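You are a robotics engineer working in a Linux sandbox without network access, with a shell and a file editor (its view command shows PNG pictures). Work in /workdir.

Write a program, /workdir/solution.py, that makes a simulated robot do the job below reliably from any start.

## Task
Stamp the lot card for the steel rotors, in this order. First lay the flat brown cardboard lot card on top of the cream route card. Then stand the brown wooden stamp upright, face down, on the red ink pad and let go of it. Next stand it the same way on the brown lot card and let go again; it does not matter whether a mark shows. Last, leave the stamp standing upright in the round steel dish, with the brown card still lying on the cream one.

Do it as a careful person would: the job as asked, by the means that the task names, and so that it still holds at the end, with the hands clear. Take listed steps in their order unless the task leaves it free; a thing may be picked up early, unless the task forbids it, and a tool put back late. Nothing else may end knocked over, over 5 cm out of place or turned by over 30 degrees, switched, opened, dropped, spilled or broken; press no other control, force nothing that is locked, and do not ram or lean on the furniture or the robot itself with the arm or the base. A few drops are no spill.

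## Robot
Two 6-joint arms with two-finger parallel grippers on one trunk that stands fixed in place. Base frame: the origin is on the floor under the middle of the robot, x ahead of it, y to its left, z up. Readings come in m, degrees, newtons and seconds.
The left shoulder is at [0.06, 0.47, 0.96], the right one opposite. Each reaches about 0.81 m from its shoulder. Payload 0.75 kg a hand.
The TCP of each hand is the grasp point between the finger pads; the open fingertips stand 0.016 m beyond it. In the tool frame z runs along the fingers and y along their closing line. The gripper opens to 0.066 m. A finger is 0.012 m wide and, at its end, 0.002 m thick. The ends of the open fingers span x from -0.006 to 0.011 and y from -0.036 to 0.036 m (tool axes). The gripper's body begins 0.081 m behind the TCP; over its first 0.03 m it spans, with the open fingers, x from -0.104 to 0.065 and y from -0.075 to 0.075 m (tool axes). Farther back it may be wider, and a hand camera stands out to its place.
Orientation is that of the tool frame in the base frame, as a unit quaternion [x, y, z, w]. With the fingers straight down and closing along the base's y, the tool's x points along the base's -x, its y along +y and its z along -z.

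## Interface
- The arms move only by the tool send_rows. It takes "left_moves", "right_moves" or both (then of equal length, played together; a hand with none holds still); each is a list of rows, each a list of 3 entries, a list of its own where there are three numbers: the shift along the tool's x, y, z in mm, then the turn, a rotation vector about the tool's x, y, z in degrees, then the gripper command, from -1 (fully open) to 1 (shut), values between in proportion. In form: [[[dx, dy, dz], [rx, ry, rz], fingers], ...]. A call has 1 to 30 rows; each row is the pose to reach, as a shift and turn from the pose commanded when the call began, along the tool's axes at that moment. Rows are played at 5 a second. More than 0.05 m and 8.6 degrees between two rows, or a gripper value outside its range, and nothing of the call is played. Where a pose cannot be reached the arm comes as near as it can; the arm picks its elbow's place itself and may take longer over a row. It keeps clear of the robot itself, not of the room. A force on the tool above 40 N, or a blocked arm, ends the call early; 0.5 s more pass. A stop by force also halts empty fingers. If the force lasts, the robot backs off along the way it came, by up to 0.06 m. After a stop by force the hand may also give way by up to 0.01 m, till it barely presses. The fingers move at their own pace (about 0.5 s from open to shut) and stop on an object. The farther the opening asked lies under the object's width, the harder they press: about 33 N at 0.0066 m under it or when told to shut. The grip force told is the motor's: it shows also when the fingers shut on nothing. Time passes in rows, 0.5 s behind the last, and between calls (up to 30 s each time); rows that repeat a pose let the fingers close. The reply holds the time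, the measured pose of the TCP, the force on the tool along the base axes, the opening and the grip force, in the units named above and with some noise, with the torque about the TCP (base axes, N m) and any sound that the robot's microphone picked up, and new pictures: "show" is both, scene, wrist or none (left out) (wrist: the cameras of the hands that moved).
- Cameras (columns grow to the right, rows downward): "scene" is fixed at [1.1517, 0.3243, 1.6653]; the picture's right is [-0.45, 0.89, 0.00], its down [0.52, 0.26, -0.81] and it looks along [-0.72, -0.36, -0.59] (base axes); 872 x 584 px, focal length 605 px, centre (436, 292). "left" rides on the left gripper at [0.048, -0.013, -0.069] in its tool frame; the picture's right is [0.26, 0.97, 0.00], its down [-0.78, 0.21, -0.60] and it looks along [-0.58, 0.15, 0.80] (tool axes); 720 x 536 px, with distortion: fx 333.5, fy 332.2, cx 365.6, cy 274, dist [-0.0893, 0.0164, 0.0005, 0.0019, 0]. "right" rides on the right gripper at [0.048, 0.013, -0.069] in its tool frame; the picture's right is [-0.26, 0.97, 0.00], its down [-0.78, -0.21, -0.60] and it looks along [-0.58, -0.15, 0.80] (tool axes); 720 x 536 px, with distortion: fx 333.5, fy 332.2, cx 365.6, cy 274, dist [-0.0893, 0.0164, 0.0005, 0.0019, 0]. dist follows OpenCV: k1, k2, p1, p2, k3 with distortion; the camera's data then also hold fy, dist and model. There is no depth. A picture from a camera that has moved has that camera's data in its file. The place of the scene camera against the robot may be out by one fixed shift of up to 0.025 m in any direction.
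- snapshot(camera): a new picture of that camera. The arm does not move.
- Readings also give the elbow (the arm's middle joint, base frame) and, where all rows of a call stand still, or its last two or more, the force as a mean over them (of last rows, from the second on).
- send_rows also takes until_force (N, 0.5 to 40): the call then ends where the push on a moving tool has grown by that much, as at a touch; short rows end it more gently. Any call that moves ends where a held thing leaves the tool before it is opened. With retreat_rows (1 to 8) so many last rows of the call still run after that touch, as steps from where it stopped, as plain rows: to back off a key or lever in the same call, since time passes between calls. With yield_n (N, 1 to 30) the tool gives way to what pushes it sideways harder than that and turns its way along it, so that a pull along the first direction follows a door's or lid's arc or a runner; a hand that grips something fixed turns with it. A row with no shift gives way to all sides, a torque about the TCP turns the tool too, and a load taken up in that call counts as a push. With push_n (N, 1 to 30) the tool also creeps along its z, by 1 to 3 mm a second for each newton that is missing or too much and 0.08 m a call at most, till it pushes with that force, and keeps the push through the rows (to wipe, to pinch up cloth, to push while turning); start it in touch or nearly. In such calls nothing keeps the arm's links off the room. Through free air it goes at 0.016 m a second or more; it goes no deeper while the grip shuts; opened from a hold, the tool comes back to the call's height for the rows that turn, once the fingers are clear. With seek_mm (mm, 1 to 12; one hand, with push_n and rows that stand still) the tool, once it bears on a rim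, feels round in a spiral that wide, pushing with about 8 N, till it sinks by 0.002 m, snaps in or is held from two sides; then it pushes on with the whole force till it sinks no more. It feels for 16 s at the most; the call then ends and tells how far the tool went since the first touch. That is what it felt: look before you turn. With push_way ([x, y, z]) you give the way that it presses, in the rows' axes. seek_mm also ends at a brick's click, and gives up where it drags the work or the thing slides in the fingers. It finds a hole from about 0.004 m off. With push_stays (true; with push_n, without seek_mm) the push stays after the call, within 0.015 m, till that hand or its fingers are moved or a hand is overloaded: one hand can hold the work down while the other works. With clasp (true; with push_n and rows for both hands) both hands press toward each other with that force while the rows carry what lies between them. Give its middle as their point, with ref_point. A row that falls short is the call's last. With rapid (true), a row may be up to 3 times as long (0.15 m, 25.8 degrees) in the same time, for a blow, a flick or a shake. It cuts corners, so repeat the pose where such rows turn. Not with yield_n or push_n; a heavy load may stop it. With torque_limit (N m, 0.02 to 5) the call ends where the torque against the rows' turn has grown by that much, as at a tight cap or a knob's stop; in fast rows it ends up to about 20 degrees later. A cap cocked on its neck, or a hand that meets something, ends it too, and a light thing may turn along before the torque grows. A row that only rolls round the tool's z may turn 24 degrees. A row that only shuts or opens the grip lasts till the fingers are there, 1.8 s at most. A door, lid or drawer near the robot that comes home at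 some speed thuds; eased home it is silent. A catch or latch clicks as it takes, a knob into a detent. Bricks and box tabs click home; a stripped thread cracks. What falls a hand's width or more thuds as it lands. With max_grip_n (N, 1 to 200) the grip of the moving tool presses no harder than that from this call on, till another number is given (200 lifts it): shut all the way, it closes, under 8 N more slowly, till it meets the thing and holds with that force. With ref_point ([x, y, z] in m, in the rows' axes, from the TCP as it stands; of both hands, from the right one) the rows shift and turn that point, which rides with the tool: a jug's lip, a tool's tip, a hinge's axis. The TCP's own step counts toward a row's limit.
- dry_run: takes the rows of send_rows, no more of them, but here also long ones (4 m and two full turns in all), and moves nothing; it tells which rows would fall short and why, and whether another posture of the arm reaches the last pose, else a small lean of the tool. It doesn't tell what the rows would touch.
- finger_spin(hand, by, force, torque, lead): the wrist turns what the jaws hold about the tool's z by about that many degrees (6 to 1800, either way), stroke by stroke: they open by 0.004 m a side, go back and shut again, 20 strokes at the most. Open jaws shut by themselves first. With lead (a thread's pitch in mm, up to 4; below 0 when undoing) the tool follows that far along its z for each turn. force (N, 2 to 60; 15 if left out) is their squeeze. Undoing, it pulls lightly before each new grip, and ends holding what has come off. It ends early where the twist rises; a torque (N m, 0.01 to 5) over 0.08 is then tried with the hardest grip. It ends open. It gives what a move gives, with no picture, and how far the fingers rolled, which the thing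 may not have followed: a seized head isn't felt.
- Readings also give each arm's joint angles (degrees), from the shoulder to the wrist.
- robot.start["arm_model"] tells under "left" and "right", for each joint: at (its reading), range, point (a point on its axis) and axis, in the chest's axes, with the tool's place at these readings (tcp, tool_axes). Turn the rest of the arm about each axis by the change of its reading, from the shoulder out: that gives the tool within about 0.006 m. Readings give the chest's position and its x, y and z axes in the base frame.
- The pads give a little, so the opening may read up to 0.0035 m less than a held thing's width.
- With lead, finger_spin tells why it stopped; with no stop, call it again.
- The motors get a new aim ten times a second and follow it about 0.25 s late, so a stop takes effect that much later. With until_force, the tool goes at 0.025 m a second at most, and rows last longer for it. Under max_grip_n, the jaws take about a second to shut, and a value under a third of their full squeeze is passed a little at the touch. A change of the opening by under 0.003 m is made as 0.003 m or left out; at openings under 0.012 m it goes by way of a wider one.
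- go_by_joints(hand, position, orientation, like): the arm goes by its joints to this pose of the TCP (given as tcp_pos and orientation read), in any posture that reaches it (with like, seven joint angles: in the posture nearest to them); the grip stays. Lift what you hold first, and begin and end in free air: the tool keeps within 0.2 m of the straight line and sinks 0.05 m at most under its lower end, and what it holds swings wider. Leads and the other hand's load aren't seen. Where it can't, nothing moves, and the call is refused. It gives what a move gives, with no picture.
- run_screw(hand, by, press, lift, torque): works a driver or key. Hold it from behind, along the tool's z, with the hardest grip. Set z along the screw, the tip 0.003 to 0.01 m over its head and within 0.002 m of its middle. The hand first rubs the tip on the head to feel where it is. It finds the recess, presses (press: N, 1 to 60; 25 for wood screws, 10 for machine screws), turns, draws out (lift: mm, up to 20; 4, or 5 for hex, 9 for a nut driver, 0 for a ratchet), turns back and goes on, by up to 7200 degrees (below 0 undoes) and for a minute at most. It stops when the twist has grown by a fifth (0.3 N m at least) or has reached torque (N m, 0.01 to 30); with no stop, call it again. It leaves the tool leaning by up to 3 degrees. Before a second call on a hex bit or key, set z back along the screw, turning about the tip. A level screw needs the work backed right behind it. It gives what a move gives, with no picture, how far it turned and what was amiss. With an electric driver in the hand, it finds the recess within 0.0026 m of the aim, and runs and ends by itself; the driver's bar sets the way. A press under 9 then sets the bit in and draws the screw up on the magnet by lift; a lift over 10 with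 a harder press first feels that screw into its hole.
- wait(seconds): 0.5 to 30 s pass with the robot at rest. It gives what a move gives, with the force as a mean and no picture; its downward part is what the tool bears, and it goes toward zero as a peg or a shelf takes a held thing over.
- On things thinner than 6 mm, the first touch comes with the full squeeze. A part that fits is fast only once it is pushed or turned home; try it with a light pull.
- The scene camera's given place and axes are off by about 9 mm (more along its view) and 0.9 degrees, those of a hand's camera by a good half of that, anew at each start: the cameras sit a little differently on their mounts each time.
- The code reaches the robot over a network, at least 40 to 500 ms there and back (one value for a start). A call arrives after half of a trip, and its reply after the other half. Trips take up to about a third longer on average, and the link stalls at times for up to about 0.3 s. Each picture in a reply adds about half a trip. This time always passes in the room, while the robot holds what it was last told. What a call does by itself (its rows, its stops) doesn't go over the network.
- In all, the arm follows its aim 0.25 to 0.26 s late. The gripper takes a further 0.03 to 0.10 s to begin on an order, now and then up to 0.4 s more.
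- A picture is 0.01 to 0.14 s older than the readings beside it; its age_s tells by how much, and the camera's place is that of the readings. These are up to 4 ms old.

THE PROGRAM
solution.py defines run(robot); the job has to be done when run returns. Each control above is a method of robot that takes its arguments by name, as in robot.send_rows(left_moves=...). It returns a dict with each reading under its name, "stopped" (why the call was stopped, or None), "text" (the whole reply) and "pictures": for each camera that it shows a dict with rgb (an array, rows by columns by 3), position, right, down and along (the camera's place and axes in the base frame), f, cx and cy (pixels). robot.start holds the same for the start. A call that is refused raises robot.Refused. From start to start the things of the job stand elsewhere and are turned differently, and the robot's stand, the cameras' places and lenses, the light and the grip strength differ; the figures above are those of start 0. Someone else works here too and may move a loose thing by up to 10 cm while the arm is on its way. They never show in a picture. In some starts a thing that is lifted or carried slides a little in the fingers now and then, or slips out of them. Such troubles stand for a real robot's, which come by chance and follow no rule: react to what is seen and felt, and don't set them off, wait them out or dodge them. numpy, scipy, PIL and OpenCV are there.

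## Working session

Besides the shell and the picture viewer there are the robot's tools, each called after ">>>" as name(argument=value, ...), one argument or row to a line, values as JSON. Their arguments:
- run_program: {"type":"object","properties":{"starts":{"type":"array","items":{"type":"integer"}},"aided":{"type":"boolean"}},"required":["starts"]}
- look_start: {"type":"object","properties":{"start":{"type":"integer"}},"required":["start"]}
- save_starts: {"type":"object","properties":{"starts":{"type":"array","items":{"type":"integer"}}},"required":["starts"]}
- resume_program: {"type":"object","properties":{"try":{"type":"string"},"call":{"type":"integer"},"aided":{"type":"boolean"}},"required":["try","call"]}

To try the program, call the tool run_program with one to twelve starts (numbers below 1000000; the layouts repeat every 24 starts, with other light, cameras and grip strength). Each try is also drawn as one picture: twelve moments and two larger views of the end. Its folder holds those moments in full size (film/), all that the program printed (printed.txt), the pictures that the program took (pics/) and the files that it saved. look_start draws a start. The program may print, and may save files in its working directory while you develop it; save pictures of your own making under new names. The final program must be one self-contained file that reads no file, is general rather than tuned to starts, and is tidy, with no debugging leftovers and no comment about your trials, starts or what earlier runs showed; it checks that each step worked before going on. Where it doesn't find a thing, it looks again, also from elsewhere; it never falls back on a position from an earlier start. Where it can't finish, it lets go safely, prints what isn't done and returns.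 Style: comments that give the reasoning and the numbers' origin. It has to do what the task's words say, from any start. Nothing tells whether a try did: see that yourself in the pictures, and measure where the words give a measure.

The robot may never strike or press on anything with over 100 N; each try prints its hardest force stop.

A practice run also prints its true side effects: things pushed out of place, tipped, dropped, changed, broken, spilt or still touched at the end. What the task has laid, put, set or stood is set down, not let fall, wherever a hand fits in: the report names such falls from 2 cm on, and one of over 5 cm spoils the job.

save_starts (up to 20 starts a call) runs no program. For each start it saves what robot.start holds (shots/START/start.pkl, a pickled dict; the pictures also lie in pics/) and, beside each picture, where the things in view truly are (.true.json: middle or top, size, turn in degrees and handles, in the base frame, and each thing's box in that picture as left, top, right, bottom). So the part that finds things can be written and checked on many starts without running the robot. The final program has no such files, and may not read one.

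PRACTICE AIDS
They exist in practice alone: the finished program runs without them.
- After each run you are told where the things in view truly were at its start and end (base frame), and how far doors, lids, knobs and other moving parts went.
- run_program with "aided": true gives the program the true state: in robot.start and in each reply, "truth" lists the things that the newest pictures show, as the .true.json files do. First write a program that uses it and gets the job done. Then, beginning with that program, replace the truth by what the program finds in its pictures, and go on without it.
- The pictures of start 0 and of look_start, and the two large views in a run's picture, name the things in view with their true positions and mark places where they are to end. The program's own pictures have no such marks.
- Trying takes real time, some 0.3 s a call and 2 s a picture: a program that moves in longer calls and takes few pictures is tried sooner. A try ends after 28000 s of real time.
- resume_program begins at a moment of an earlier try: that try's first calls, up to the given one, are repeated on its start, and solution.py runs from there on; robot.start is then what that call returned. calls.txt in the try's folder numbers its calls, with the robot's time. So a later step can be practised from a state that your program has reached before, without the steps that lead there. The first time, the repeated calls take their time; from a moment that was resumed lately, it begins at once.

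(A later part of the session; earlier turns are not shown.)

```bash
cd /workdir && ls && cat src/a_head.py src/b_arm.py
```

```text
S.py
col.py
dev.py
dl.py
e1.py
e2.py
e3.py
e4.py
e5.py
e6.py
e7.py
e8.py
fing.py
fric.py
fric2.py
kin.py
meas.py
mk.sh
mont.py
ortho.py
pics
plan0.py
plt.py
pnp.py
runs
shots
solution.py
src
start0
survey.py
t1.py
t2.py
xlib.py
"""Lay the lot card on the route card, ink the stamp, stamp the card, put the stamp in the dish."""
import copy
from collections import namedtuple

import cv2
import numpy as np
from scipy.ndimage import binary_fill_holes, map_coordinates
from scipy.optimize import least_squares
from scipy.spatial.transform import Rotation

# Heights over the floor (m), measured in the pictures.
TABLE = 0.800
ROTOR_TOP = 1.018       # five rotors of 0.0436 m on the table
UP = np.array([0.0, 0.0, 1.0])


class Trouble(Exception):
    """A step cannot be finished."""


def turn(vector):
    """Rotation matrix of a rotation vector in radians."""
    return cv2.Rodrigues(np.asarray(vector, float))[0]


def spin(degrees):
    """Rotation about the vertical."""
    return turn(np.radians(degrees) * UP)


def rotvec(matrix):
    return Rotation.from_matrix(matrix).as_rotvec()


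def way(heading):
    """Level unit vector, heading in degrees from the base's x toward its y."""
    return spin(heading)[:, 0]


def heading_of(vector):
    return np.degrees(np.arctan2(vector[1], vector[0]))


def wrap(degrees, period=360.0):
    return (degrees + period / 2) % period - period / 2


def gap(a, b):
    """Distance of two points as seen from above."""
    return np.hypot(a[0] - b[0], a[1] - b[1])


def at_height(point, z):
    return np.array([point[0], point[1], z])


def tool_frame(heading, pitch, roll=0.0):
    """Tool axes with the fingers along a heading and pitched down; at roll 0 they close level."""
    return spin(heading) @ turn([0, np.radians(90 + pitch), 0]) @ spin(roll)


# ---------------------------------------------------------------------------------- the arms

UPPER_ARM, FOREARM, HAND = 0.3058, 0.300, 0.200     # lengths between the axes of arm_model
FULL_OPENING = 0.066
# Joint limits of arm_model less a margin, with the shoulder and elbow counted from the straight
# arm (11.2 degrees off their readings). The elbow stays bent, where the arm can still be steered.
JOINT_MIN = np.array([-165, -85, 20, -165, 12, -165])
JOINT_MAX = np.array([165, 77, 155, 165, 122, 165])


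class Arm:
    """One arm, moved in the poses that it reads and with its joints' lag made up for."""

    def __init__(self, robot, side):
        self.robot, self.side = robot, side
        self.shoulder = np.add(robot.start["chest position"],
                               robot.start["arm_model"][side]["point"][1])
        self.q = None
        self.read(robot.start)
        self.lag = np.zeros(6)          # commanded less measured joint angles
        self.opening = FULL_OPENING     # as commanded

    def read(self, reply):
        self.p = np.array(reply[self.side + "_tcp_pos"])
        self.R = Rotation.from_quat(reply[self.side + "_orientation"]).as_matrix()
        self.width = reply[self.side + "_gripper_width"]
        self.q = self.joints(self.p, self.R)

    def joints(self, p, R):
        """Joint angles for a tool pose, elbow up; beyond reach, those of the straight arm."""
        wrist = p - HAND * R[:, 2] - self.shoulder
        cosine = (wrist @ wrist - UPPER_ARM ** 2 - FOREARM ** 2) / (2 * UPPER_ARM * FOREARM)
        elbow = np.arccos(np.clip(cosine, -1, 1))
        lean = (np.arctan2(np.hypot(wrist[0], wrist[1]), wrist[2])
                - np.arctan2(FOREARM * np.sin(elbow), UPPER_ARM + FOREARM * np.cos(elbow)))
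        swing = np.arctan2(wrist[1], wrist[0])
        W = (turn([0, 0, swing]) @ turn([0, lean + elbow, 0])).T @ R
        return np.degrees([swing, lean, elbow, np.arctan2(W[1, 2], W[0, 2]),
                           np.arccos(np.clip(W[2, 2], -1, 1)), np.arctan2(W[2, 1], -W[2, 0])])

    def pose(self, q):
        upper = spin(q[0]) @ turn([0, np.radians(q[1]), 0])
        fore = upper @ turn([0, np.radians(q[2]), 0])
        R = fore @ spin(q[3]) @ turn([0, np.radians(q[4]), 0]) @ spin(q[5])
        return self.shoulder + UPPER_ARM * upper[:, 2] + FOREARM * fore[:, 2] + HAND * R[:, 2], R

    def reaches(self, p, R):
        q = self.joints(p, R)
        return bool(np.all(q > JOINT_MIN) and np.all(q < JOINT_MAX))

    @staticmethod
    def lag_band(q):
        """How far each joint trails its command going backward and forward (degrees, measured
        in free air). The shoulder's friction and sag grow with the wrist's distance."""
        out = (UPPER_ARM * np.sin(np.radians(q[1])) + FOREARM * np.sin(np.radians(q[1] + q[2])))
        return (np.array([-0.2, 0.2 - 5.2 * out, -0.65, -0.15, -0.35, -0.25]),
                np.array([0.2, 1.05 - 2.0 * out, 0.65, 0.15, 0.35, 0.25]))

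    def play(self, path, touching=False, **options):
        """Pass through (position, axes, opening) samples, one a row. False if a stop ended it."""
        while path:
            q, lag = self.q, self.lag
            start = last = self.pose(q + lag)
            rows = []
            while path and len(rows) < 28:
                (p, R, self.opening), path = path[0], path[1:]
                goal = self.joints(p, R)
                goal[2] = max(goal[2], 12.0)
                # A joint that turns back crosses its whole band within 0.4 degrees of travel.
                low, high = self.lag_band(goal)
                q, lag = goal, np.clip(lag + wrap(goal - q) * (high - low) / 0.4, low, high)
                aim = self.pose(q + lag)
                # Crossing the band can make a row too long for send_rows; it is then split.
                shift, twist = aim[0] - last[0], rotvec(last[1].T @ aim[1])
                parts = 1 + int(max(np.linalg.norm(shift) / 0.049, np.linalg.norm(twist) / 0.149))
                for k in np.arange(1, parts + 1) / parts:
                    rows.append([(1000 * start[1].T @ (last[0] + k * shift - start[0])).tolist(),
                                 np.degrees(rotvec(start[1].T @ last[1] @ turn(k * twist))).tolist(),
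                                 float(1 - 2 * self.opening / FULL_OPENING)])
                last = aim
            reply = self.robot.send_rows(**{self.side + "_moves": rows}, **options)
            before = self.q
            self.read(reply)
            if reply["stopped"]:
                self.lag = np.zeros(6)      # a stop sets the command to the measured pose
                return False
            self.lag = wrap(q + lag - self.q)
            if not touching:
                # A joint that has slid freely stands at its band's edge, whatever was reckoned.
                slid = np.abs(wrap(self.q - before)) > 0.5
                self.lag = np.where(slid, lag, np.clip(self.lag, *self.lag_band(self.q)))
        return True

    def line(self, p, R, opening, step, start=None):
        """Samples on the straight way to a pose, at most a step and 6 degrees apart."""
        p0, R0 = start or (self.p, self.R)
        twist = rotvec(R0.T @ R)
        n = 1 + int(max(np.linalg.norm(p - p0) / step, np.degrees(np.linalg.norm(twist)) / 6))
        return [(p0 + k * (p - p0), R0 @ turn(k * twist), opening) for k in np.arange(1, n + 1) / n]

    def move(self, p, R=None, opening=None, step=0.015, **options):
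        return self.play(self.line(p, self.R if R is None else R,
                                   self.opening if opening is None else opening, step), **options)
```

```bash
cd /workdir && cat src/c_view.py src/d_find.py
```

```text
# ---------------------------------------------------------------------------------- pictures

def box(x, y, z):
    """Corners of a box given by its three spans."""
    return np.array([[a, b, c] for a in x for b in y for c in z], float)


def ring(radius, z, n=24):
    angle = np.arange(n) * 2 * np.pi / n
    return np.stack([radius * np.cos(angle), radius * np.sin(angle), np.full(n, z)], 1)


def disc(radius):
    return cv2.getStructuringElement(cv2.MORPH_ELLIPSE, (2 * radius + 1, 2 * radius + 1))


def grow(mask, radius):
    """Widen a mask by so many pixels, or narrow it if they are below 0."""
    change = cv2.dilate if radius > 0 else cv2.erode
    return change(mask.astype(np.uint8), disc(abs(int(radius)))) > 0


def sample(image, pixels):
    """Bilinear values of an image at (column, row) points."""
    return map_coordinates(image, [pixels[..., 1], pixels[..., 0]], float, order=1, mode="nearest")


def edge_distance(mask):
    """Distance in pixels from the border of a mask, below 0 inside it."""
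    inside = cv2.distanceTransform(mask.astype(np.uint8), cv2.DIST_L2, 5)
    outside = cv2.distanceTransform((~mask).astype(np.uint8), cv2.DIST_L2, 5)
    return cv2.GaussianBlur(np.where(mask, 0.5 - inside, outside - 0.5).clip(-200, 200), (0, 0), 1)


class View:
    """A picture freed of distortion and colour cast, with the place of its camera."""

    def __init__(self, picture, tcp=None):
        rgb = np.asarray(picture["rgb"], np.uint8)
        K = np.array([[picture["f"], 0, picture["cx"]],
                      [0, picture.get("fy", picture["f"]), picture["cy"]], [0, 0, 1.0]])
        border = 50         # room for what the barrel distortion had pulled into the picture
        self.K = K + [[0, 0, border], [0, 0, border], [0, 0, 0]]
        size = (rgb.shape[1] + 2 * border, rgb.shape[0] + 2 * border)
        u, v = cv2.initUndistortRectifyMap(K, np.array(picture.get("dist", [0.0] * 5), float),
                                           None, self.K, size, cv2.CV_32FC1)
        self.rgb = cv2.remap(rgb, u, v, cv2.INTER_CUBIC, borderMode=cv2.BORDER_REPLICATE)
        self.hidden = (u < 1) | (v < 1) | (u > rgb.shape[1] - 2) | (v > rgb.shape[0] - 2)
        self.origin = np.array(picture["position"], float)
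        self.axes = np.array([picture["right"], picture["down"], picture["along"]], float).T
        self.tcp = self.origin if tcp is None else tcp

        # Colour as log(red / green) and log(green / blue), which the brightness leaves alone.
        # Table, steel and fingers are grey and fill most of any picture, so they give the cast.
        smooth = cv2.GaussianBlur(self.rgb.astype(np.float32), (0, 0), 1.0)
        self.bright = smooth.max(2)
        colour = -np.diff(np.log(smooth + 4), axis=2)
        greys, cast = colour[(self.bright > 40) & (self.bright < 250)][::20], np.zeros(2)
        for within in (0.3, 0.15, 0.08):
            near = greys[np.linalg.norm(greys - cast, axis=1) < within]
            cast = np.median(near, 0) if len(near) else cast
        self.red, self.yellow = np.moveaxis(colour - cast, 2, 0)
        self.hue = np.degrees(np.arctan2(self.yellow, self.red))
        self.strength = np.hypot(self.red, self.yellow) * (self.bright > 25)

    def corrected(self, tilt, rise):
        """The same picture from a hand that is truly tilted about its TCP and higher."""
        view, lean = copy.copy(self), turn([tilt[0], tilt[1], 0])
        view.origin = self.tcp + lean @ (self.origin - self.tcp) + rise * UP
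        view.tcp, view.axes = self.tcp + rise * UP, lean @ self.axes
        return view

    def depths(self, points):
        return (points - self.origin) @ self.axes[:, 2]

    def pixels(self, points):
        local = (points - self.origin) @ self.axes
        return (local[..., :2] / np.maximum(local[..., 2:], 1e-3) * np.diag(self.K)[:2]
                + self.K[:2, 2])

    def on_level(self, pixel, z):
        """Where the ray of a pixel meets the height z, or None."""
        ray = self.axes @ np.linalg.solve(self.K, [pixel[0], pixel[1], 1.0])
        return self.origin + ray * (z - self.origin[2]) / ray[2] if ray[2] < -0.05 else None

    def shows(self, points):
        """Which of the points lie in the picture and are not hidden by the hand."""
        pixels = self.pixels(points)
        return (self.depths(points) > 0.01) & (map_coordinates(
            self.hidden, [pixels[..., 1], pixels[..., 0]], order=0, cval=True) == 0)

    def plan(self, image, level):
        """An image of this view laid out on a level grid; also where the grid can be seen."""
        pixels = self.pixels(level).astype(np.float32)
        return cv2.remap(image.astype(np.float32), pixels, None, cv2.INTER_LINEAR), self.shows(level)

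    def outlines(self, parts):
        """The outline of each part: a flat polygon as it is, a solid by its convex hull."""
        return [part if np.linalg.matrix_rank(part - part[0], 1e-6) < 3 else
                part[cv2.convexHull(self.pixels(part).astype(np.float32), returnPoints=False)[:, 0]]
                for part in parts]

    def draw(self, parts):
        mask = np.zeros(self.hidden.shape, np.uint8)
        for outline in self.outlines(parts):
            corners = np.round(16 * self.pixels(outline).clip(-1e4, 1e4)).astype(np.int32)
            cv2.fillPoly(mask, [corners], 1, shift=4)
        return mask > 0

    def contour(self, parts, anywhere=False):
        """Points 3 pixels apart on the parts' common silhouette, where it can be seen."""
        points = []
        for outline in self.outlines(parts):
            closed = np.vstack([outline, outline[:1]])
            pixels = self.pixels(closed).clip(-2e3, 2e3)
            length = np.r_[0, np.cumsum(np.linalg.norm(np.diff(pixels, axis=0), axis=1))]
            steps = np.arange(0, length[-1], 3.0)
            points.append(np.stack([np.interp(steps, length, c) for c in closed.T], 1))
        points = np.vstack(points)
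        inner = grow(self.draw(parts), -2).astype(np.float32)
        return points[(self.shows(points) | anywhere) & (sample(inner, self.pixels(points)) < 0.5)]


def finger_shapes(opening, length):
    """Both fingers from their tips back, in tool axes; the wedge was fitted to their pictures."""
    return [np.vstack([box([-0.0034, 0.0062], side * (opening / 2 + np.array([0, 0.003])), [0.016]),
                       box([-0.0034 - 0.174 * length, 0.0062 + 0.213 * length],
                           side * (opening / 2 + np.array([0, 0.003 + 0.377 * length])),
                           [0.016 - length])]) for side in (-1, 1)]


class Eye:
    """The camera of one hand."""

    def __init__(self, arm):
        self.arm = arm
        self.mount = np.zeros(3)    # true less given place of the camera, in tool axes
        self.brightest = None

    def look(self, held=()):
        """A new view, with the fingers and what they hold (parts in tool axes) marked as hidden."""
        return self.view(self.arm.robot.snapshot(camera=self.arm.side), held)

    def view(self, reply, held=()):
        arm = self.arm
        view = View(reply["pictures"][arm.side], arm.p)
        view.origin = view.origin + arm.R @ self.mount
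        knuckles = [box([-0.022, 0.024], side * (arm.width / 2 + np.array([0, 0.04])),
                        [-0.075, -0.04]) for side in (-1, 1)]
        parts = finger_shapes(arm.width, 0.075) + knuckles + list(held)
        view.hidden = view.hidden | grow(view.draw([arm.p + part @ arm.R.T for part in parts]), 7)
        return view

    def calibrate(self, view):
        """Find the camera's place on its mount from the open fingertips in a new view.

        What has stayed dark in all such views so far is finger, whatever lay behind it."""
        arm, light = self.arm, view.bright / np.percentile(view.bright, 90)
        self.brightest = light if self.brightest is None else np.maximum(self.brightest, light)
        edge = edge_distance(self.brightest < 0.62)
        points = view.contour([arm.p + part @ arm.R.T for part in finger_shapes(arm.width, 0.05)],
                              anywhere=True)
        points = points[(points - arm.p) @ arm.R[:, 2] > -0.006]

        def misfit(mount):
            return sample(edge, view.pixels(points - ((mount - self.mount) @ arm.R.T)[..., None, :]))

        steps = np.arange(-0.012, 0.0121, 0.002)    # three times the mounts' scatter
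        tries = np.stack(np.meshgrid(steps, steps, steps), -1).reshape(-1, 3)
        first = tries[np.minimum(np.abs(misfit(tries)), 10).mean(1).argmin()]
        best = least_squares(misfit, first, x_scale=0.003, loss="cauchy")
        if np.median(np.abs(best.fun)) < 1.5:
            self.mount = best.x


# ---------------------------------------------------------------------------------- the things

# Shapes in metres, measured in close pictures. Each has its origin in the middle of its foot and
# its x along its long side.
CARD_THICKNESS, PAD_HEIGHT, DISH_HEIGHT = 0.003, 0.014, 0.042
CARD_OUTLINE = np.array([       # the long side toward -y is torn
    [-0.074, 0.048], [-0.048, 0.048], [-0.020, 0.0435], [0.073, 0.0425], [0.0745, -0.043],
    [0.060, -0.0445], [0.045, -0.0425], [0.026, -0.0465], [0.013, -0.044], [-0.006, -0.047],
    [-0.020, -0.045], [-0.036, -0.047], [-0.050, -0.053], [-0.067, -0.0545], [-0.067, -0.028],
    [-0.070, -0.016], [-0.0685, 0.007]])
CARD = [np.c_[CARD_OUTLINE, np.full(len(CARD_OUTLINE), CARD_THICKNESS)]]
PAD = [box([-0.05, 0.05], [-0.035, 0.035], [0, PAD_HEIGHT])]
KNOB_HEIGHT = 0.056     # the knob is widest here
KNOB_RINGS = [(0.006, 0.040), (0.013, 0.056), (0.0115, 0.066), (0.007, 0.070)]
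HANDLE = [np.vstack([ring(r, z) for r, z in KNOB_RINGS]),
          np.vstack([ring(0.0062, 0.018), ring(0.0058, 0.040)])]
BLOCK = [box([-0.024, 0.024], [-0.014, 0.014], [0, 0.018])]
DISH_RIM, DISH_FLOOR = 0.074, 0.066     # radii
# The route card's print as (x from, x to, y from, y to, darkness): heading, steps, entries.
ROUTE_ROWS = 0.026 - 0.0123 * np.arange(6)
ROUTE_PRINT = ([(-0.064, 0.001, 0.0365, 0.0435, 1.0), (0.009, 0.065, 0.0375, 0.0425, 1.0)]
               + [(-0.063, -0.018, y - 0.0025, y + 0.0025, 0.7) for y in ROUTE_ROWS]
               + [(-0.007, 0.014, y - 0.0025, y + 0.0025, 0.5) for y in ROUTE_ROWS[:5]])

# A thing that was found: the middle of its foot, its turn in degrees, how sure that is (0 to 1),
# and the view as corrected by it.
Found = namedtuple("Found", "p yaw score view")


def placed(shape, p, yaw):
    return [part @ spin(yaw).T + p for part in shape]


def level_grid(centre, half, z, cell):
    """Points of a level grid round a centre; rows run along x and columns along y."""
    x, y = (c + np.arange(-int(h / cell), int(h / cell) + 1) * cell
            for c, h in zip(centre[:2], np.broadcast_to(half, 2)))
    return np.stack(np.broadcast_arrays(x[:, None], y, z), -1)


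def correlate(image, kernel):
    return cv2.filter2D(image.astype(np.float32), -1, kernel.astype(np.float32),
                        borderType=cv2.BORDER_CONSTANT)


def scan(view, image, pattern, centre, half, z, yaws, cell=0.004):
    """The best match of a flat pattern, given as (polygon, value) pairs, in an image laid out at
    height z. Only what can be seen is compared, and a match counts less the less is seen."""
    radius = max(np.linalg.norm(polygon, axis=1).max() for polygon, _ in pattern) + 0.012
    grid, n = level_grid(centre, np.add(half, radius), z, cell), int(radius / cell)
    plan, seen = view.plan(image, grid)
    plan, inside = plan * seen, disc(n)
    count = np.maximum(correlate(seen, inside), 1)
    total = correlate(plan, inside)
    spread = np.maximum(correlate(plan ** 2, inside) - total ** 2 / count, 0) + 1e-3 * count
    best = Found(None, 0.0, -1.0, view)
    for yaw in yaws:
        fine = np.zeros((4 * (2 * n + 1),) * 2, np.float32)
        for polygon, value in pattern:
            corners = (polygon @ spin(yaw)[:2, :2].T / cell + n + 0.5) * 4 - 0.5
            cv2.fillPoly(fine, [np.round(corners[:, ::-1]).astype(np.int32)], value)
        kernel = cv2.GaussianBlur(cv2.resize(fine, inside.shape, interpolation=cv2.INTER_AREA),
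                                  (0, 0), 0.8) * inside
        weight = correlate(seen, kernel)
        own = np.maximum(correlate(seen, kernel ** 2) - weight ** 2 / count, 1e-3)
        score = ((correlate(plan, kernel) - total * weight / count) / np.sqrt(spread * own)
                 * np.sqrt(np.maximum(weight, 0) / kernel.sum()))[n:-n, n:-n]
        row, column = np.unravel_index(score.argmax(), score.shape)
        if score[row, column] > best.score:
            best = Found(grid[n + row, n + column], float(yaw), float(score[row, column]), view)
    return best


def fit(view, shape, mask, p, yaw, tilt_error=3.0, height_error=0.01):
    """Fit a shape that stands at a known height to the border of a mask.

    The hand's true tilt and height are fitted with it, held near their readings by the errors
    expected of them. The score is the share of the outline that lies on the border, times the
    share of the inside that the mask fills."""
    edge, z = edge_distance(mask), p[2]
    unit = np.array([0.03, 0.03, 20.0, np.radians(tilt_error), np.radians(tilt_error), height_error])
    first = np.array([p[0], p[1], yaw, 0, 0, 0])

    def state(x):
        x = first + x * unit
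        return np.array([x[0], x[1], z]), x[2], view.corrected(x[3:5], x[5])

    def misfit(x, points, soft):
        p, yaw, seen = state(x)
        off = sample(edge, seen.pixels(points @ spin(yaw).T + p)) / soft
        # Far-off points lose their pull. Neighbours share their errors, so that the whole
        # outline counts as about 36 measurements.
        return np.r_[np.sign(off) * np.sqrt(np.log1p(off ** 2) * 36 / len(off)), x]

    x = np.zeros(6)
    for soft in (6.0, 2.5, 1.0, 1.0):
        p, yaw, seen = state(x)
        points = seen.contour(placed(shape, p, yaw))
        if len(points) < 12:
            return Found(p, yaw, 0.0, view)
        x = least_squares(misfit, x, args=((points - p) @ spin(yaw), soft), max_nfev=15).x
    p, yaw, seen = state(x)
    parts = placed(shape, p, yaw)
    points, inside = seen.contour(parts), seen.draw(parts) & ~view.hidden
    if len(points) < 12 or not inside.any():
        return Found(p, yaw, 0.0, view)
    on_border = np.mean(np.abs(sample(edge, seen.pixels(points))) < 1.5 + len(points) / 150)
    in_sight = min(1.0, 2.0 * len(points) / len(seen.contour(parts, anywhere=True)))
    return Found(p, yaw, float(on_border * mask[inside].mean() * in_sight), seen)


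def coloured(view, hues, strength):
    """Pixels within a span of hues, with specks taken off and holes (writing, glints) filled."""
    mask = (view.hue > hues[0]) & (view.hue < hues[1]) & (view.strength > strength)
    return binary_fill_holes(grow(grow(mask, -1), 1))


# Hues and strengths in all lights: pad -3 degrees and 0.86, knob 17 to 33 and 0.47, lot card 49
# (up to 83 where it is overexposed) and 0.30, stamp block and boxes 50 to 56 and 0.45.
def card_mask(view):
    mask = (view.hue > 36) & (view.hue < 100) & (view.strength > 0.17) & (view.yellow < 0.32)
    return binary_fill_holes(grow(grow(grow(mask, 1), -3), 2))


def find_card(view, centre, half, z, **errors):
    mask = card_mask(view)
    rough = scan(view, mask, [(CARD_OUTLINE, 1.0)], centre, half, z, range(0, 180, 10))
    if rough.score < 0.35:
        return None
    found = max((fit(view, CARD, mask, rough.p, rough.yaw + flip, **errors) for flip in (0, 180)),
                key=lambda f: f.score)
    return found if found.score > 0.5 else None


def find_pad(view, centre, half, **errors):
    mask = coloured(view, (-20, 9), 0.25)
    top = PAD[0][[0, 2, 6, 4], :2]
    rough = scan(view, mask, [(top, 1.0)], centre, half, TABLE + PAD_HEIGHT / 2, range(0, 180, 10))
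    if rough.score < 0.35:
        return None
    found = fit(view, PAD, mask, at_height(rough.p, TABLE), rough.yaw, **errors)
    return found if found.score > 0.5 else None


def find_stamp(view, centre, half, z, **errors):
    """The stamp standing upright at height z, by its red-brown handle."""
    mask = coloured(view, (9, 38), 0.2)
    # The knob is the thickest part of the handle, so the deepest point of each patch is tried.
    depth = cv2.distanceTransform((mask & ~view.hidden).astype(np.uint8), cv2.DIST_L2, 5)
    count, labels = cv2.connectedComponents((depth > 3).astype(np.uint8))
    fits = []
    for label in range(1, count):
        row, column = np.unravel_index((depth * (labels == label)).argmax(), depth.shape)
        knob = view.on_level((column, row), z + KNOB_HEIGHT)
        if knob is None or np.any(np.abs(knob[:2] - centre[:2]) > half):
            continue
        if 0.006 < depth[row, column] * view.depths(knob) / view.K[0, 0] < 0.022:
            fits.append(fit(view, HANDLE, mask, at_height(knob, z), 0.0, **errors))
    found = max(fits, key=lambda f: f.score, default=None)
    return found if found and found.score > 0.5 else None


def find_route_card(view, centre, half):
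    """The cream card can be as white as the table, so it is found by the layout of its print."""
    grey = cv2.GaussianBlur(view.rgb.astype(np.float32).mean(2), (0, 0), 0.7)
    stroke = 0.003 * view.K[0, 0] / max(view.origin[2] - TABLE, 0.1)    # pixels, at the most
    paper = cv2.morphologyEx(grey, cv2.MORPH_CLOSE, disc(int(stroke) + 1))
    ink = cv2.GaussianBlur((1 - grey / (paper + 1)).clip(0, 0.4), (0, 0), 0.6 * stroke)
    # Dark and coloured things have fine dark lines of their own.
    bare = copy.copy(view)
    other = (paper < 0.55 * np.percentile(paper[~view.hidden], 85)) | (view.strength > 0.24)
    bare.hidden = view.hidden | grow(grow(other, -2), 6)
    pattern = [(np.array([[a, c], [b, c], [b, d], [a, d]]), v) for a, b, c, d, v in ROUTE_PRINT]
    rough = scan(bare, 8 * ink, pattern, centre, half, TABLE, range(0, 360, 8), 0.003)
    if rough.p is None:
        return None
    found = scan(bare, 8 * ink, pattern, rough.p, 0.015, TABLE, rough.yaw + np.arange(-8, 9, 2), 0.002)
    return found if found.score > 0.3 else None


def find_dish(view, centre, half):
    """Bare steel has no colour of its own; the dish is found by the circles of rim and floor."""
    cell, n = 0.002, 42
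    x, y = np.mgrid[-n:n + 1, -n:n + 1] * cell
    radial = np.exp(2j * np.arctan2(y, x))
    grey, score = np.log(view.bright + 4), 0
    for z, radius, share in ((TABLE + DISH_HEIGHT, DISH_RIM, 0.65), (TABLE + 0.004, DISH_FLOOR, 0.35)):
        grid = level_grid(centre, np.add(half, n * cell), z, cell)
        plan, seen = view.plan(grey, grid)
        slope = np.gradient(plan, axis=0) + 1j * np.gradient(plan, axis=1)
        # Doubled angles make a dark and a bright side of an edge count alike.
        power = cv2.GaussianBlur(np.abs(slope).astype(np.float32) ** 2, (0, 0), 1.2) + 0.02 ** 2
        field = slope ** 2 / power * grow(seen, -1)
        bands = [np.exp(-((np.hypot(x, y) - radius * scale) / 0.0025) ** 2)
                 for scale in (0.94, 0.97, 1.0, 1.03, 1.06)]     # the hand's height is uncertain
        circle = np.max([(correlate(field.real, band * radial.real)
                          + correlate(field.imag, band * radial.imag)) / band.sum()
                         for band in bands], 0)
        score = score + share * cv2.GaussianBlur(cv2.dilate(circle, disc(1)), (0, 0), 1)[n:-n, n:-n]
    row, column = np.unravel_index(score.argmax(), score.shape)
    found = Found(at_height(grid[n + row, n + column], TABLE), 0.0, float(score[row, column]), view)
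    return found if found.score > 0.15 else None
```

```bash
cd /workdir && cat dev.py dl.py S.py t1.py mk.sh e8.py; ls runs
```

```text
import pickle
np.set_printoptions(precision=4,suppress=True,linewidth=160)
class Rec:
    """development wrapper: logs replies"""
    def __init__(s,r):
        s.r=r;s.start=r.start;s.Refused=r.Refused;s.log=[];s.last=dict(r.start);s.T={};s.tag='start';s.note(r.start,'start',{})
    def note(s,r,name,kw):
        s.last={**s.last,**r}
        if 'pictures' not in r:s.last['pictures']={}
        for t in r.get('truth',[]) or []:s.T[t['name']+(str(np.round(t['centre'],2)) if 'rotor' in t['name'] else '')]=t
        e=dict(s.last);e['pictures']={c:{**p,'rgb':cv2.imencode('.png',p['rgb'])[1]} for c,p in (r.get('pictures') or {}).items()}
        e['T']=dict(s.T);s.log.append((s.tag,name,kw,e));return r
    def __getattr__(s,name):
        return lambda **kw:s.note(getattr(s.r,name)(**kw),name,kw)
    def save(s):pickle.dump(s.log,open('log.pkl','wb'))
import pickle,cv2,numpy as np,glob
def load(run):
    out=[]
    for i,(tag,name,kw,e) in enumerate(pickle.load(open(run+'/log.pkl','rb'))):
        for c,p in e['pictures'].items():
            out.append(dict(i=i,tag=tag,cam=c,pic={**p,'rgb':cv2.imdecode(p['rgb'],1)},e=e,run=run))
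    return out
def sheet(ims,nc,sc,out='pics/m.png',labels=None):
    o=[]
    for k,im in enumerate(ims):
        im=cv2.resize(im,None,fx=sc,fy=sc,interpolation=cv2.INTER_AREA if sc<1 else cv2.INTER_CUBIC)[...,::-1].copy()
        if labels:cv2.putText(im,str(labels[k]),(3,13),0,0.45,(255,0,255),1)
        o.append(im)
    H=max(i.shape[0] for i in o);W=max(i.shape[1] for i in o)
    o=[np.pad(i,((0,H-i.shape[0]),(0,W-i.shape[1]),(0,0))) for i in o]
    while len(o)%nc:o.append(o[0]*0)
    cv2.imwrite(out,np.vstack([np.hstack(o[i:i+nc]) for i in range(0,len(o),nc)]))
import glob
for f in sorted(glob.glob('/workdir/src/*.py')):exec(compile(open(f).read(),f,'exec'))
from dl import *
np.set_printoptions(precision=4,suppress=True,linewidth=170)
def epose(e,h):return np.array(e[h+'_tcp_pos']),Rotation.from_quat(e[h+'_orientation']).as_matrix()
class FA:
    def __init__(s,h):s.side=h
    def set(s,e):s.p,s.R=epose(e,s.side);s.width=e[s.side+'_gripper_width']
def views(run,caltags=('start','surveyA','surveyB','surveyR','rotorsA')):
    D=load(run);eyes={h:Eye(FA(h)) for h in('left','right')}
    for d in D:
        if d['cam']=='scene':d['v']=View(d['pic']);continue
        y=eyes[d['cam']];y.arm.set(d['e']);r={'pictures':{d['cam']:d['pic']}}
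        if d['tag'] in caltags:y.calibrate(y.view(r))
        d['v']=y.view(r);d['mount']=y.mount;d['R']=y.arm.R
    return D
def tpos(d,n):
    t=d['e']['T'][n];return np.array(t.get('centre',t.get('top'))),t['yaw']
def over(v,pts=None,hid=True):
    im=v.rgb.copy()
    if hid:im[v.hidden&~grow(v.hidden,-2)]=(0,255,255)
    if pts is not None:
        for u in v.pixels(pts):cv2.circle(im,tuple(u.round().astype(int)),1,(0,255,0),-1)
    return im
from S import *
import time,sys
C,H=np.array([0.42,0.07,0.8]),np.array([0.22,0.4])
def tl(f):
    a=rotvec(f.view.axes@v.axes.T);return '%4.1f %4.1f dz%3.0f'%(*np.degrees(a[:2]),1000*(f.view.tcp[2]-v.tcp[2]))
for r in sorted(glob.glob(sys.argv[1])):
    print(r)
    for d in views(r):
        v=d['v'];t=d['tag'];out=[]
        if t=='start':continue
        jobs={}
        if t[:6]=='survey':jobs={'route card':lambda:find_route_card(v,C,H),'ink pad':lambda:find_pad(v,C,H),'inspection stamp':lambda:find_stamp(v,C,H,0.8),'dish':lambda:find_dish(v,C,H)}
        elif t[:5]=='stamp':jobs={'inspection stamp':lambda:find_stamp(v,C,H,0.8)}
        elif t[:5]=='route':jobs={'route card':lambda:find_route_card(v,tpos(d,'route card')[0],0.12)}
        elif t=='ink pad':jobs={t:lambda:find_pad(v,C,H)}
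        elif t=='dish':jobs={t:lambda:find_dish(v,C,H)}
        else:jobs={'lot card':lambda:find_card(v,np.array([0.68,-0.38]),0.25,ROTOR_TOP)}
        for n,j in jobs.items():
            if len(sys.argv)>2 and n[:5] not in sys.argv[2]:continue
            f=j();P,yaw=tpos(d,n)
            out.append(n[:5]+(' none' if f is None else ' %.2f(%3.0f %3.0f)'%(f.score,*(1000*(f.p-P)[:2]))+('' if t[:6]=='survey' else ' y%.0f '%wrap(f.yaw-yaw,180)+tl(f))))
        if out:print('  ',t[:12],*out,sep='|',end='\n' if t[:6]=='survey' or t in('dish','card2','route right2') else '')
#!/bin/bash
cat src/*.py dev.py "$@" > solution.py
def run(robot):
    robot=Rec(robot);L,Rr=Arm(robot,'left'),Arm(robot,'right');E=[]
    def go(a,p,R,tag=None,**kw):
        p=np.array(p,float)
        if not a.reaches(p,R):print('unreach',tag,a.joints(p,R).round())
        a.move(p,R,**kw);E.append((a.p-p)*1000)
        if tag:robot.tag=tag;robot.snapshot(camera=a.side);robot.tag=''
    def c(n):t=robot.T[n];return np.array(t.get('centre',t.get('top')))
    def best(a,p,top=80):
        hd=heading_of(p-a.shoulder)
        for pit in range(top,20,-5):
            if a.reaches(p,tool_frame(hd,pit)) and a.reaches(p+0.05*UP,tool_frame(hd,pit)):break
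        return hd,pit
    try:
        go(L,[0.27,0.11,1.17],tool_frame(0,90),'surveyA',step=0.03)
        go(L,[0.34,0.06,1.08],tool_frame(0,85),'surveyB',step=0.03)
        k=at_height(c('inspection stamp'),0.857);hd,pit=best(L,k);R=tool_frame(hd,min(pit,best(L,at_height(c('ink pad'),0.871))[1]))
        for d in (0.11,0.03):go(L,k-d*R[:,2],R,'stamp%g'%d)
        go(L,k-0.12*R[:,2],R)
        for n in ['ink pad','dish']:
            k=at_height(c(n),0.87);hd,pit=best(L,k)
            R=tool_frame(hd if n!='dish' else 0,pit)
            go(L,k-0.10*R[:,2]+0.02*UP,R,n)
        go(L,[0.3,0.42,1.17],tool_frame(0,90),step=0.03)
        go(Rr,[0.32,-0.42,1.18],tool_frame(0,90),step=0.03)
        go(Rr,[0.33,-0.14,1.10],tool_frame(0,90),'surveyR',step=0.03)
        go(Rr,[0.46,-0.38,1.20],tool_frame(0,75),'rotorsA',step=0.03)
        k=c('lot card')
        go(Rr,k+[-0.2,0,0.15],tool_frame(0,80),'card1')
        go(Rr,k+[-0.10,0,0.09],tool_frame(0,60),'card2',opening=0.043)
        go(Rr,k+[-0.2,0,0.12],tool_frame(0,60))
        k=c('route card')
        go(Rr,k+[0,-0.1,0.3],tool_frame(30,70),opening=0)
        go(Rr,k+[0.017,-0.015,0.16],tool_frame(6,70,-90),'route right')
        go(Rr,k+[0.017,-0.015,0.10],tool_frame(6,70,-90),'route right2')
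        print('err',np.abs(E).mean(0),np.abs(E).max(0))
    finally:robot.save()
003_start0
004_start0
004_start1
005_start0
006_start0
007_start1
008_start1
009_start1
010_start1
011_start0
011_start14
012_start14
012_start2
013_start0
013_start1
013_start16
013_start19
013_start23
013_start39
013_start5
013_start9
```

```bash
cd /workdir && cat e6.py; echo ------; cat e7.py; echo -----; cat xlib.py; ls runs/011_start0 runs/010_start1
```

```text
def u(h): return np.array([np.cos(np.radians(h)),np.sin(np.radians(h)),0])
def run(robot):
    x=X(robot);h='right';x.g[h]=1
    x.snap('scene')
    route=np.array(x.T['route card']['centre']);hd=6;pit=70
    R=frame(hd,pit,-90)
    try:
        far=route+0.046*u(hd)-0.015*u(hd+90)
        tcp=far-0.09*R[:,2]
        x.move(h,tcp+[0,0,0.004],R,g=0.5,step=0.003,tag='open',show='scene');x.card()
        for dz,w in [(0.012,0.035),(0.025,0.055),(0.04,0.066),(0.05,0.066)]:
            x.move(h,tcp+[0,0,0.006-dz],R,g=1-2*w/0.066,step=0.003,tag='dn',show='both');x.card()
        for k in range(5):
            x.move(h,d=-0.01*u(hd)+[0,0,0.006],step=0.003,tag='back',show='scene');x.card()
        x.move(h,d=[0,0,0.07],step=0.01,tag='up',show='both');x.card()
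        k=np.array(x.T['lot card']['centre'])
        R=frame(6,80,-90)
        x.servo(h,k+[0,0,0.05],R,g=-0.3,tag='over',tol=0.004)
        x.move(h,k+[0,0,0.0],R,step=0.004,tag='press',show='scene');x.card()
        x.move(h,d=[0,0,-0.015],step=0.004,tag='press',show='scene');x.card()
        x.move(h,d=[-0.02,0.03,-0.015],step=0.004,tag='drag',show='both');x.card()
        print(x.T['route card'])
        x.move(h,d=[0,0,0.07],step=0.01,tag='up',show='both');x.card()
        print(x.T['route card'])
    finally:
        x.save()
------
def run(robot):
    rng=np.random.default_rng(1);log=[];last=dict(robot.start)
    def go(h,p,R,step=0.015,hold=0):
        p0=np.array(last[h+'_tcp_pos']);R0=Rot.from_quat(last[h+'_orientation']).as_matrix()
        dp=R0.T@(p-p0);dr=Rot.from_matrix(R0.T@R).as_rotvec(degrees=True)
        n=int(min(30,max(1,np.ceil(np.linalg.norm(dp)/step),np.ceil(np.linalg.norm(dr)/7))))
        rows=[[list(dp*1000*k/n),list(dr*k/n),-1] for k in list(range(1,n+1))+[n]*hold]
        before=dict(last);r=robot.send_rows(**{h+'_moves':rows});last.update(r)
        log.append((h,{k:v for k,v in before.items() if k!='pictures'},rows,dict(r)))
    for h,cs in [('left',[((0.35,0.3,0.98),-20,85),((0.42,0.05,0.98),-45,65),((0.4,-0.13,0.98),-58,40),((0.3,0.45,1.15),0,90)]),('right',[((0.65,-0.35,1.13),0,50),((0.45,-0.3,1.12),10,60),((0.36,0.0,0.98),30,70)])]:
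        for c,hd,pit in cs:
            R=frame(hd,pit);c=np.array(c);go(h,c,R,0.03)
            for k in range(14):
                d=rng.uniform(-1,1,3)*rng.choice([0.01,0.03,0.04])
                go(h,c+d,R@Rot.from_rotvec(rng.uniform(-1,1,3)*rng.choice([0,0,6]),degrees=True).as_matrix(),step=rng.choice([0.004,0.015]))
    pickle.dump(log,open('log.pkl','wb'))
-----
import numpy as np, pickle
from scipy.spatial.transform import Rotation as Rot
np.set_printoptions(precision=4,suppress=True)
def frame(h,p,r=0):
    h,p,r=np.radians([h,p,r])
    z=np.array([np.cos(p)*np.cos(h),np.cos(p)*np.sin(h),-np.sin(p)])
    y=np.array([-np.sin(h),np.cos(h),0]);x=np.cross(y,z)
    return np.stack([x*np.cos(r)+y*np.sin(r),y*np.cos(r)-x*np.sin(r),z],1)
class X:
    def __init__(s,robot):
        s.r=robot;s.last=robot.start;s.g={'left':-1,'right':-1};s.log=[];s.T={}
        s.take(robot.start,'start')
    def take(s,r,tag):
        s.last={**s.last,**r};s.log.append((tag,s.last))
        for t in r.get('truth',[]) or []:
            s.T[t['name']]=t
        return r
    def pose(s,h):
        return np.array(s.last[h+'_tcp_pos']),Rot.from_quat(s.last[h+'_orientation']).as_matrix()
    def rep(s,h,tag):
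        r=s.last
        print(tag,'t',r['time'],'p',r[h+'_tcp_pos'],'F',r[h+'_ft_force'],'w',r[h+'_gripper_width'],r[h+'_finger_force'],'q',r[h+'_joint angles'],r['stopped'] or '',end='')
    def move(s,h,p=None,R=None,g=None,step=0.03,astep=7,hold=0,tag='',d=None,**kw):
        p0,R0=s.pose(h)
        if d is not None:p=p0+np.array(d)
        p=p0 if p is None else np.array(p);R=R0 if R is None else R
        if g is not None:s.g[h]=g
        dp=R0.T@(p-p0);dr=Rot.from_matrix(R0.T@R).as_rotvec(degrees=True)
        n=int(max(1,np.ceil(np.linalg.norm(dp)/step),np.ceil(np.linalg.norm(dr)/astep)))
        n=min(n,30-hold)
        rows=[[list(dp*1000*k/n),list(dr*k/n),s.g[h]] for k in list(range(1,n+1))+[n]*hold]
        s.take(s.r.send_rows(**{h+'_moves':rows},**kw),tag)
        p1,R1=s.pose(h)
        s.rep(h,tag);print(' err',((p1-p)*1000).round(1),Rot.from_matrix(R1@R.T).as_rotvec(degrees=True).round(1))
        return s.last
    def snap(s,c,tag=''):
        return s.take(s.r.snapshot(camera=c),tag)
    def servo(s,h,p,R,tol=0.002,n=4,**kw):
        for k in range(n):
            s.move(h,p,R,**kw)
            if np.linalg.norm(s.pose(h)[0]-p)<tol:break
    def joints(s,h,p,R,like=None):
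        kw={} if like is None else dict(like=list(like))
        s.take(s.r.go_by_joints(hand=h,position=list(p),orientation=list(Rot.from_matrix(R).as_quat()),**kw),'j');s.rep(h,'joints');print()
    def card(s):
        t=s.T['lot card'];print('   card',t['centre'],t['yaw'],t['tilt'],t['foot_top_z'])
    def save(s):
        pickle.dump(s.log,open('log.pkl','wb'))
runs/010_start1:
calls.txt
film
film.png
log.pkl
pics
printed.txt
solution.py

runs/011_start0:
calls.txt
film
film.png
log.pkl
pics
printed.txt
solution.py
```

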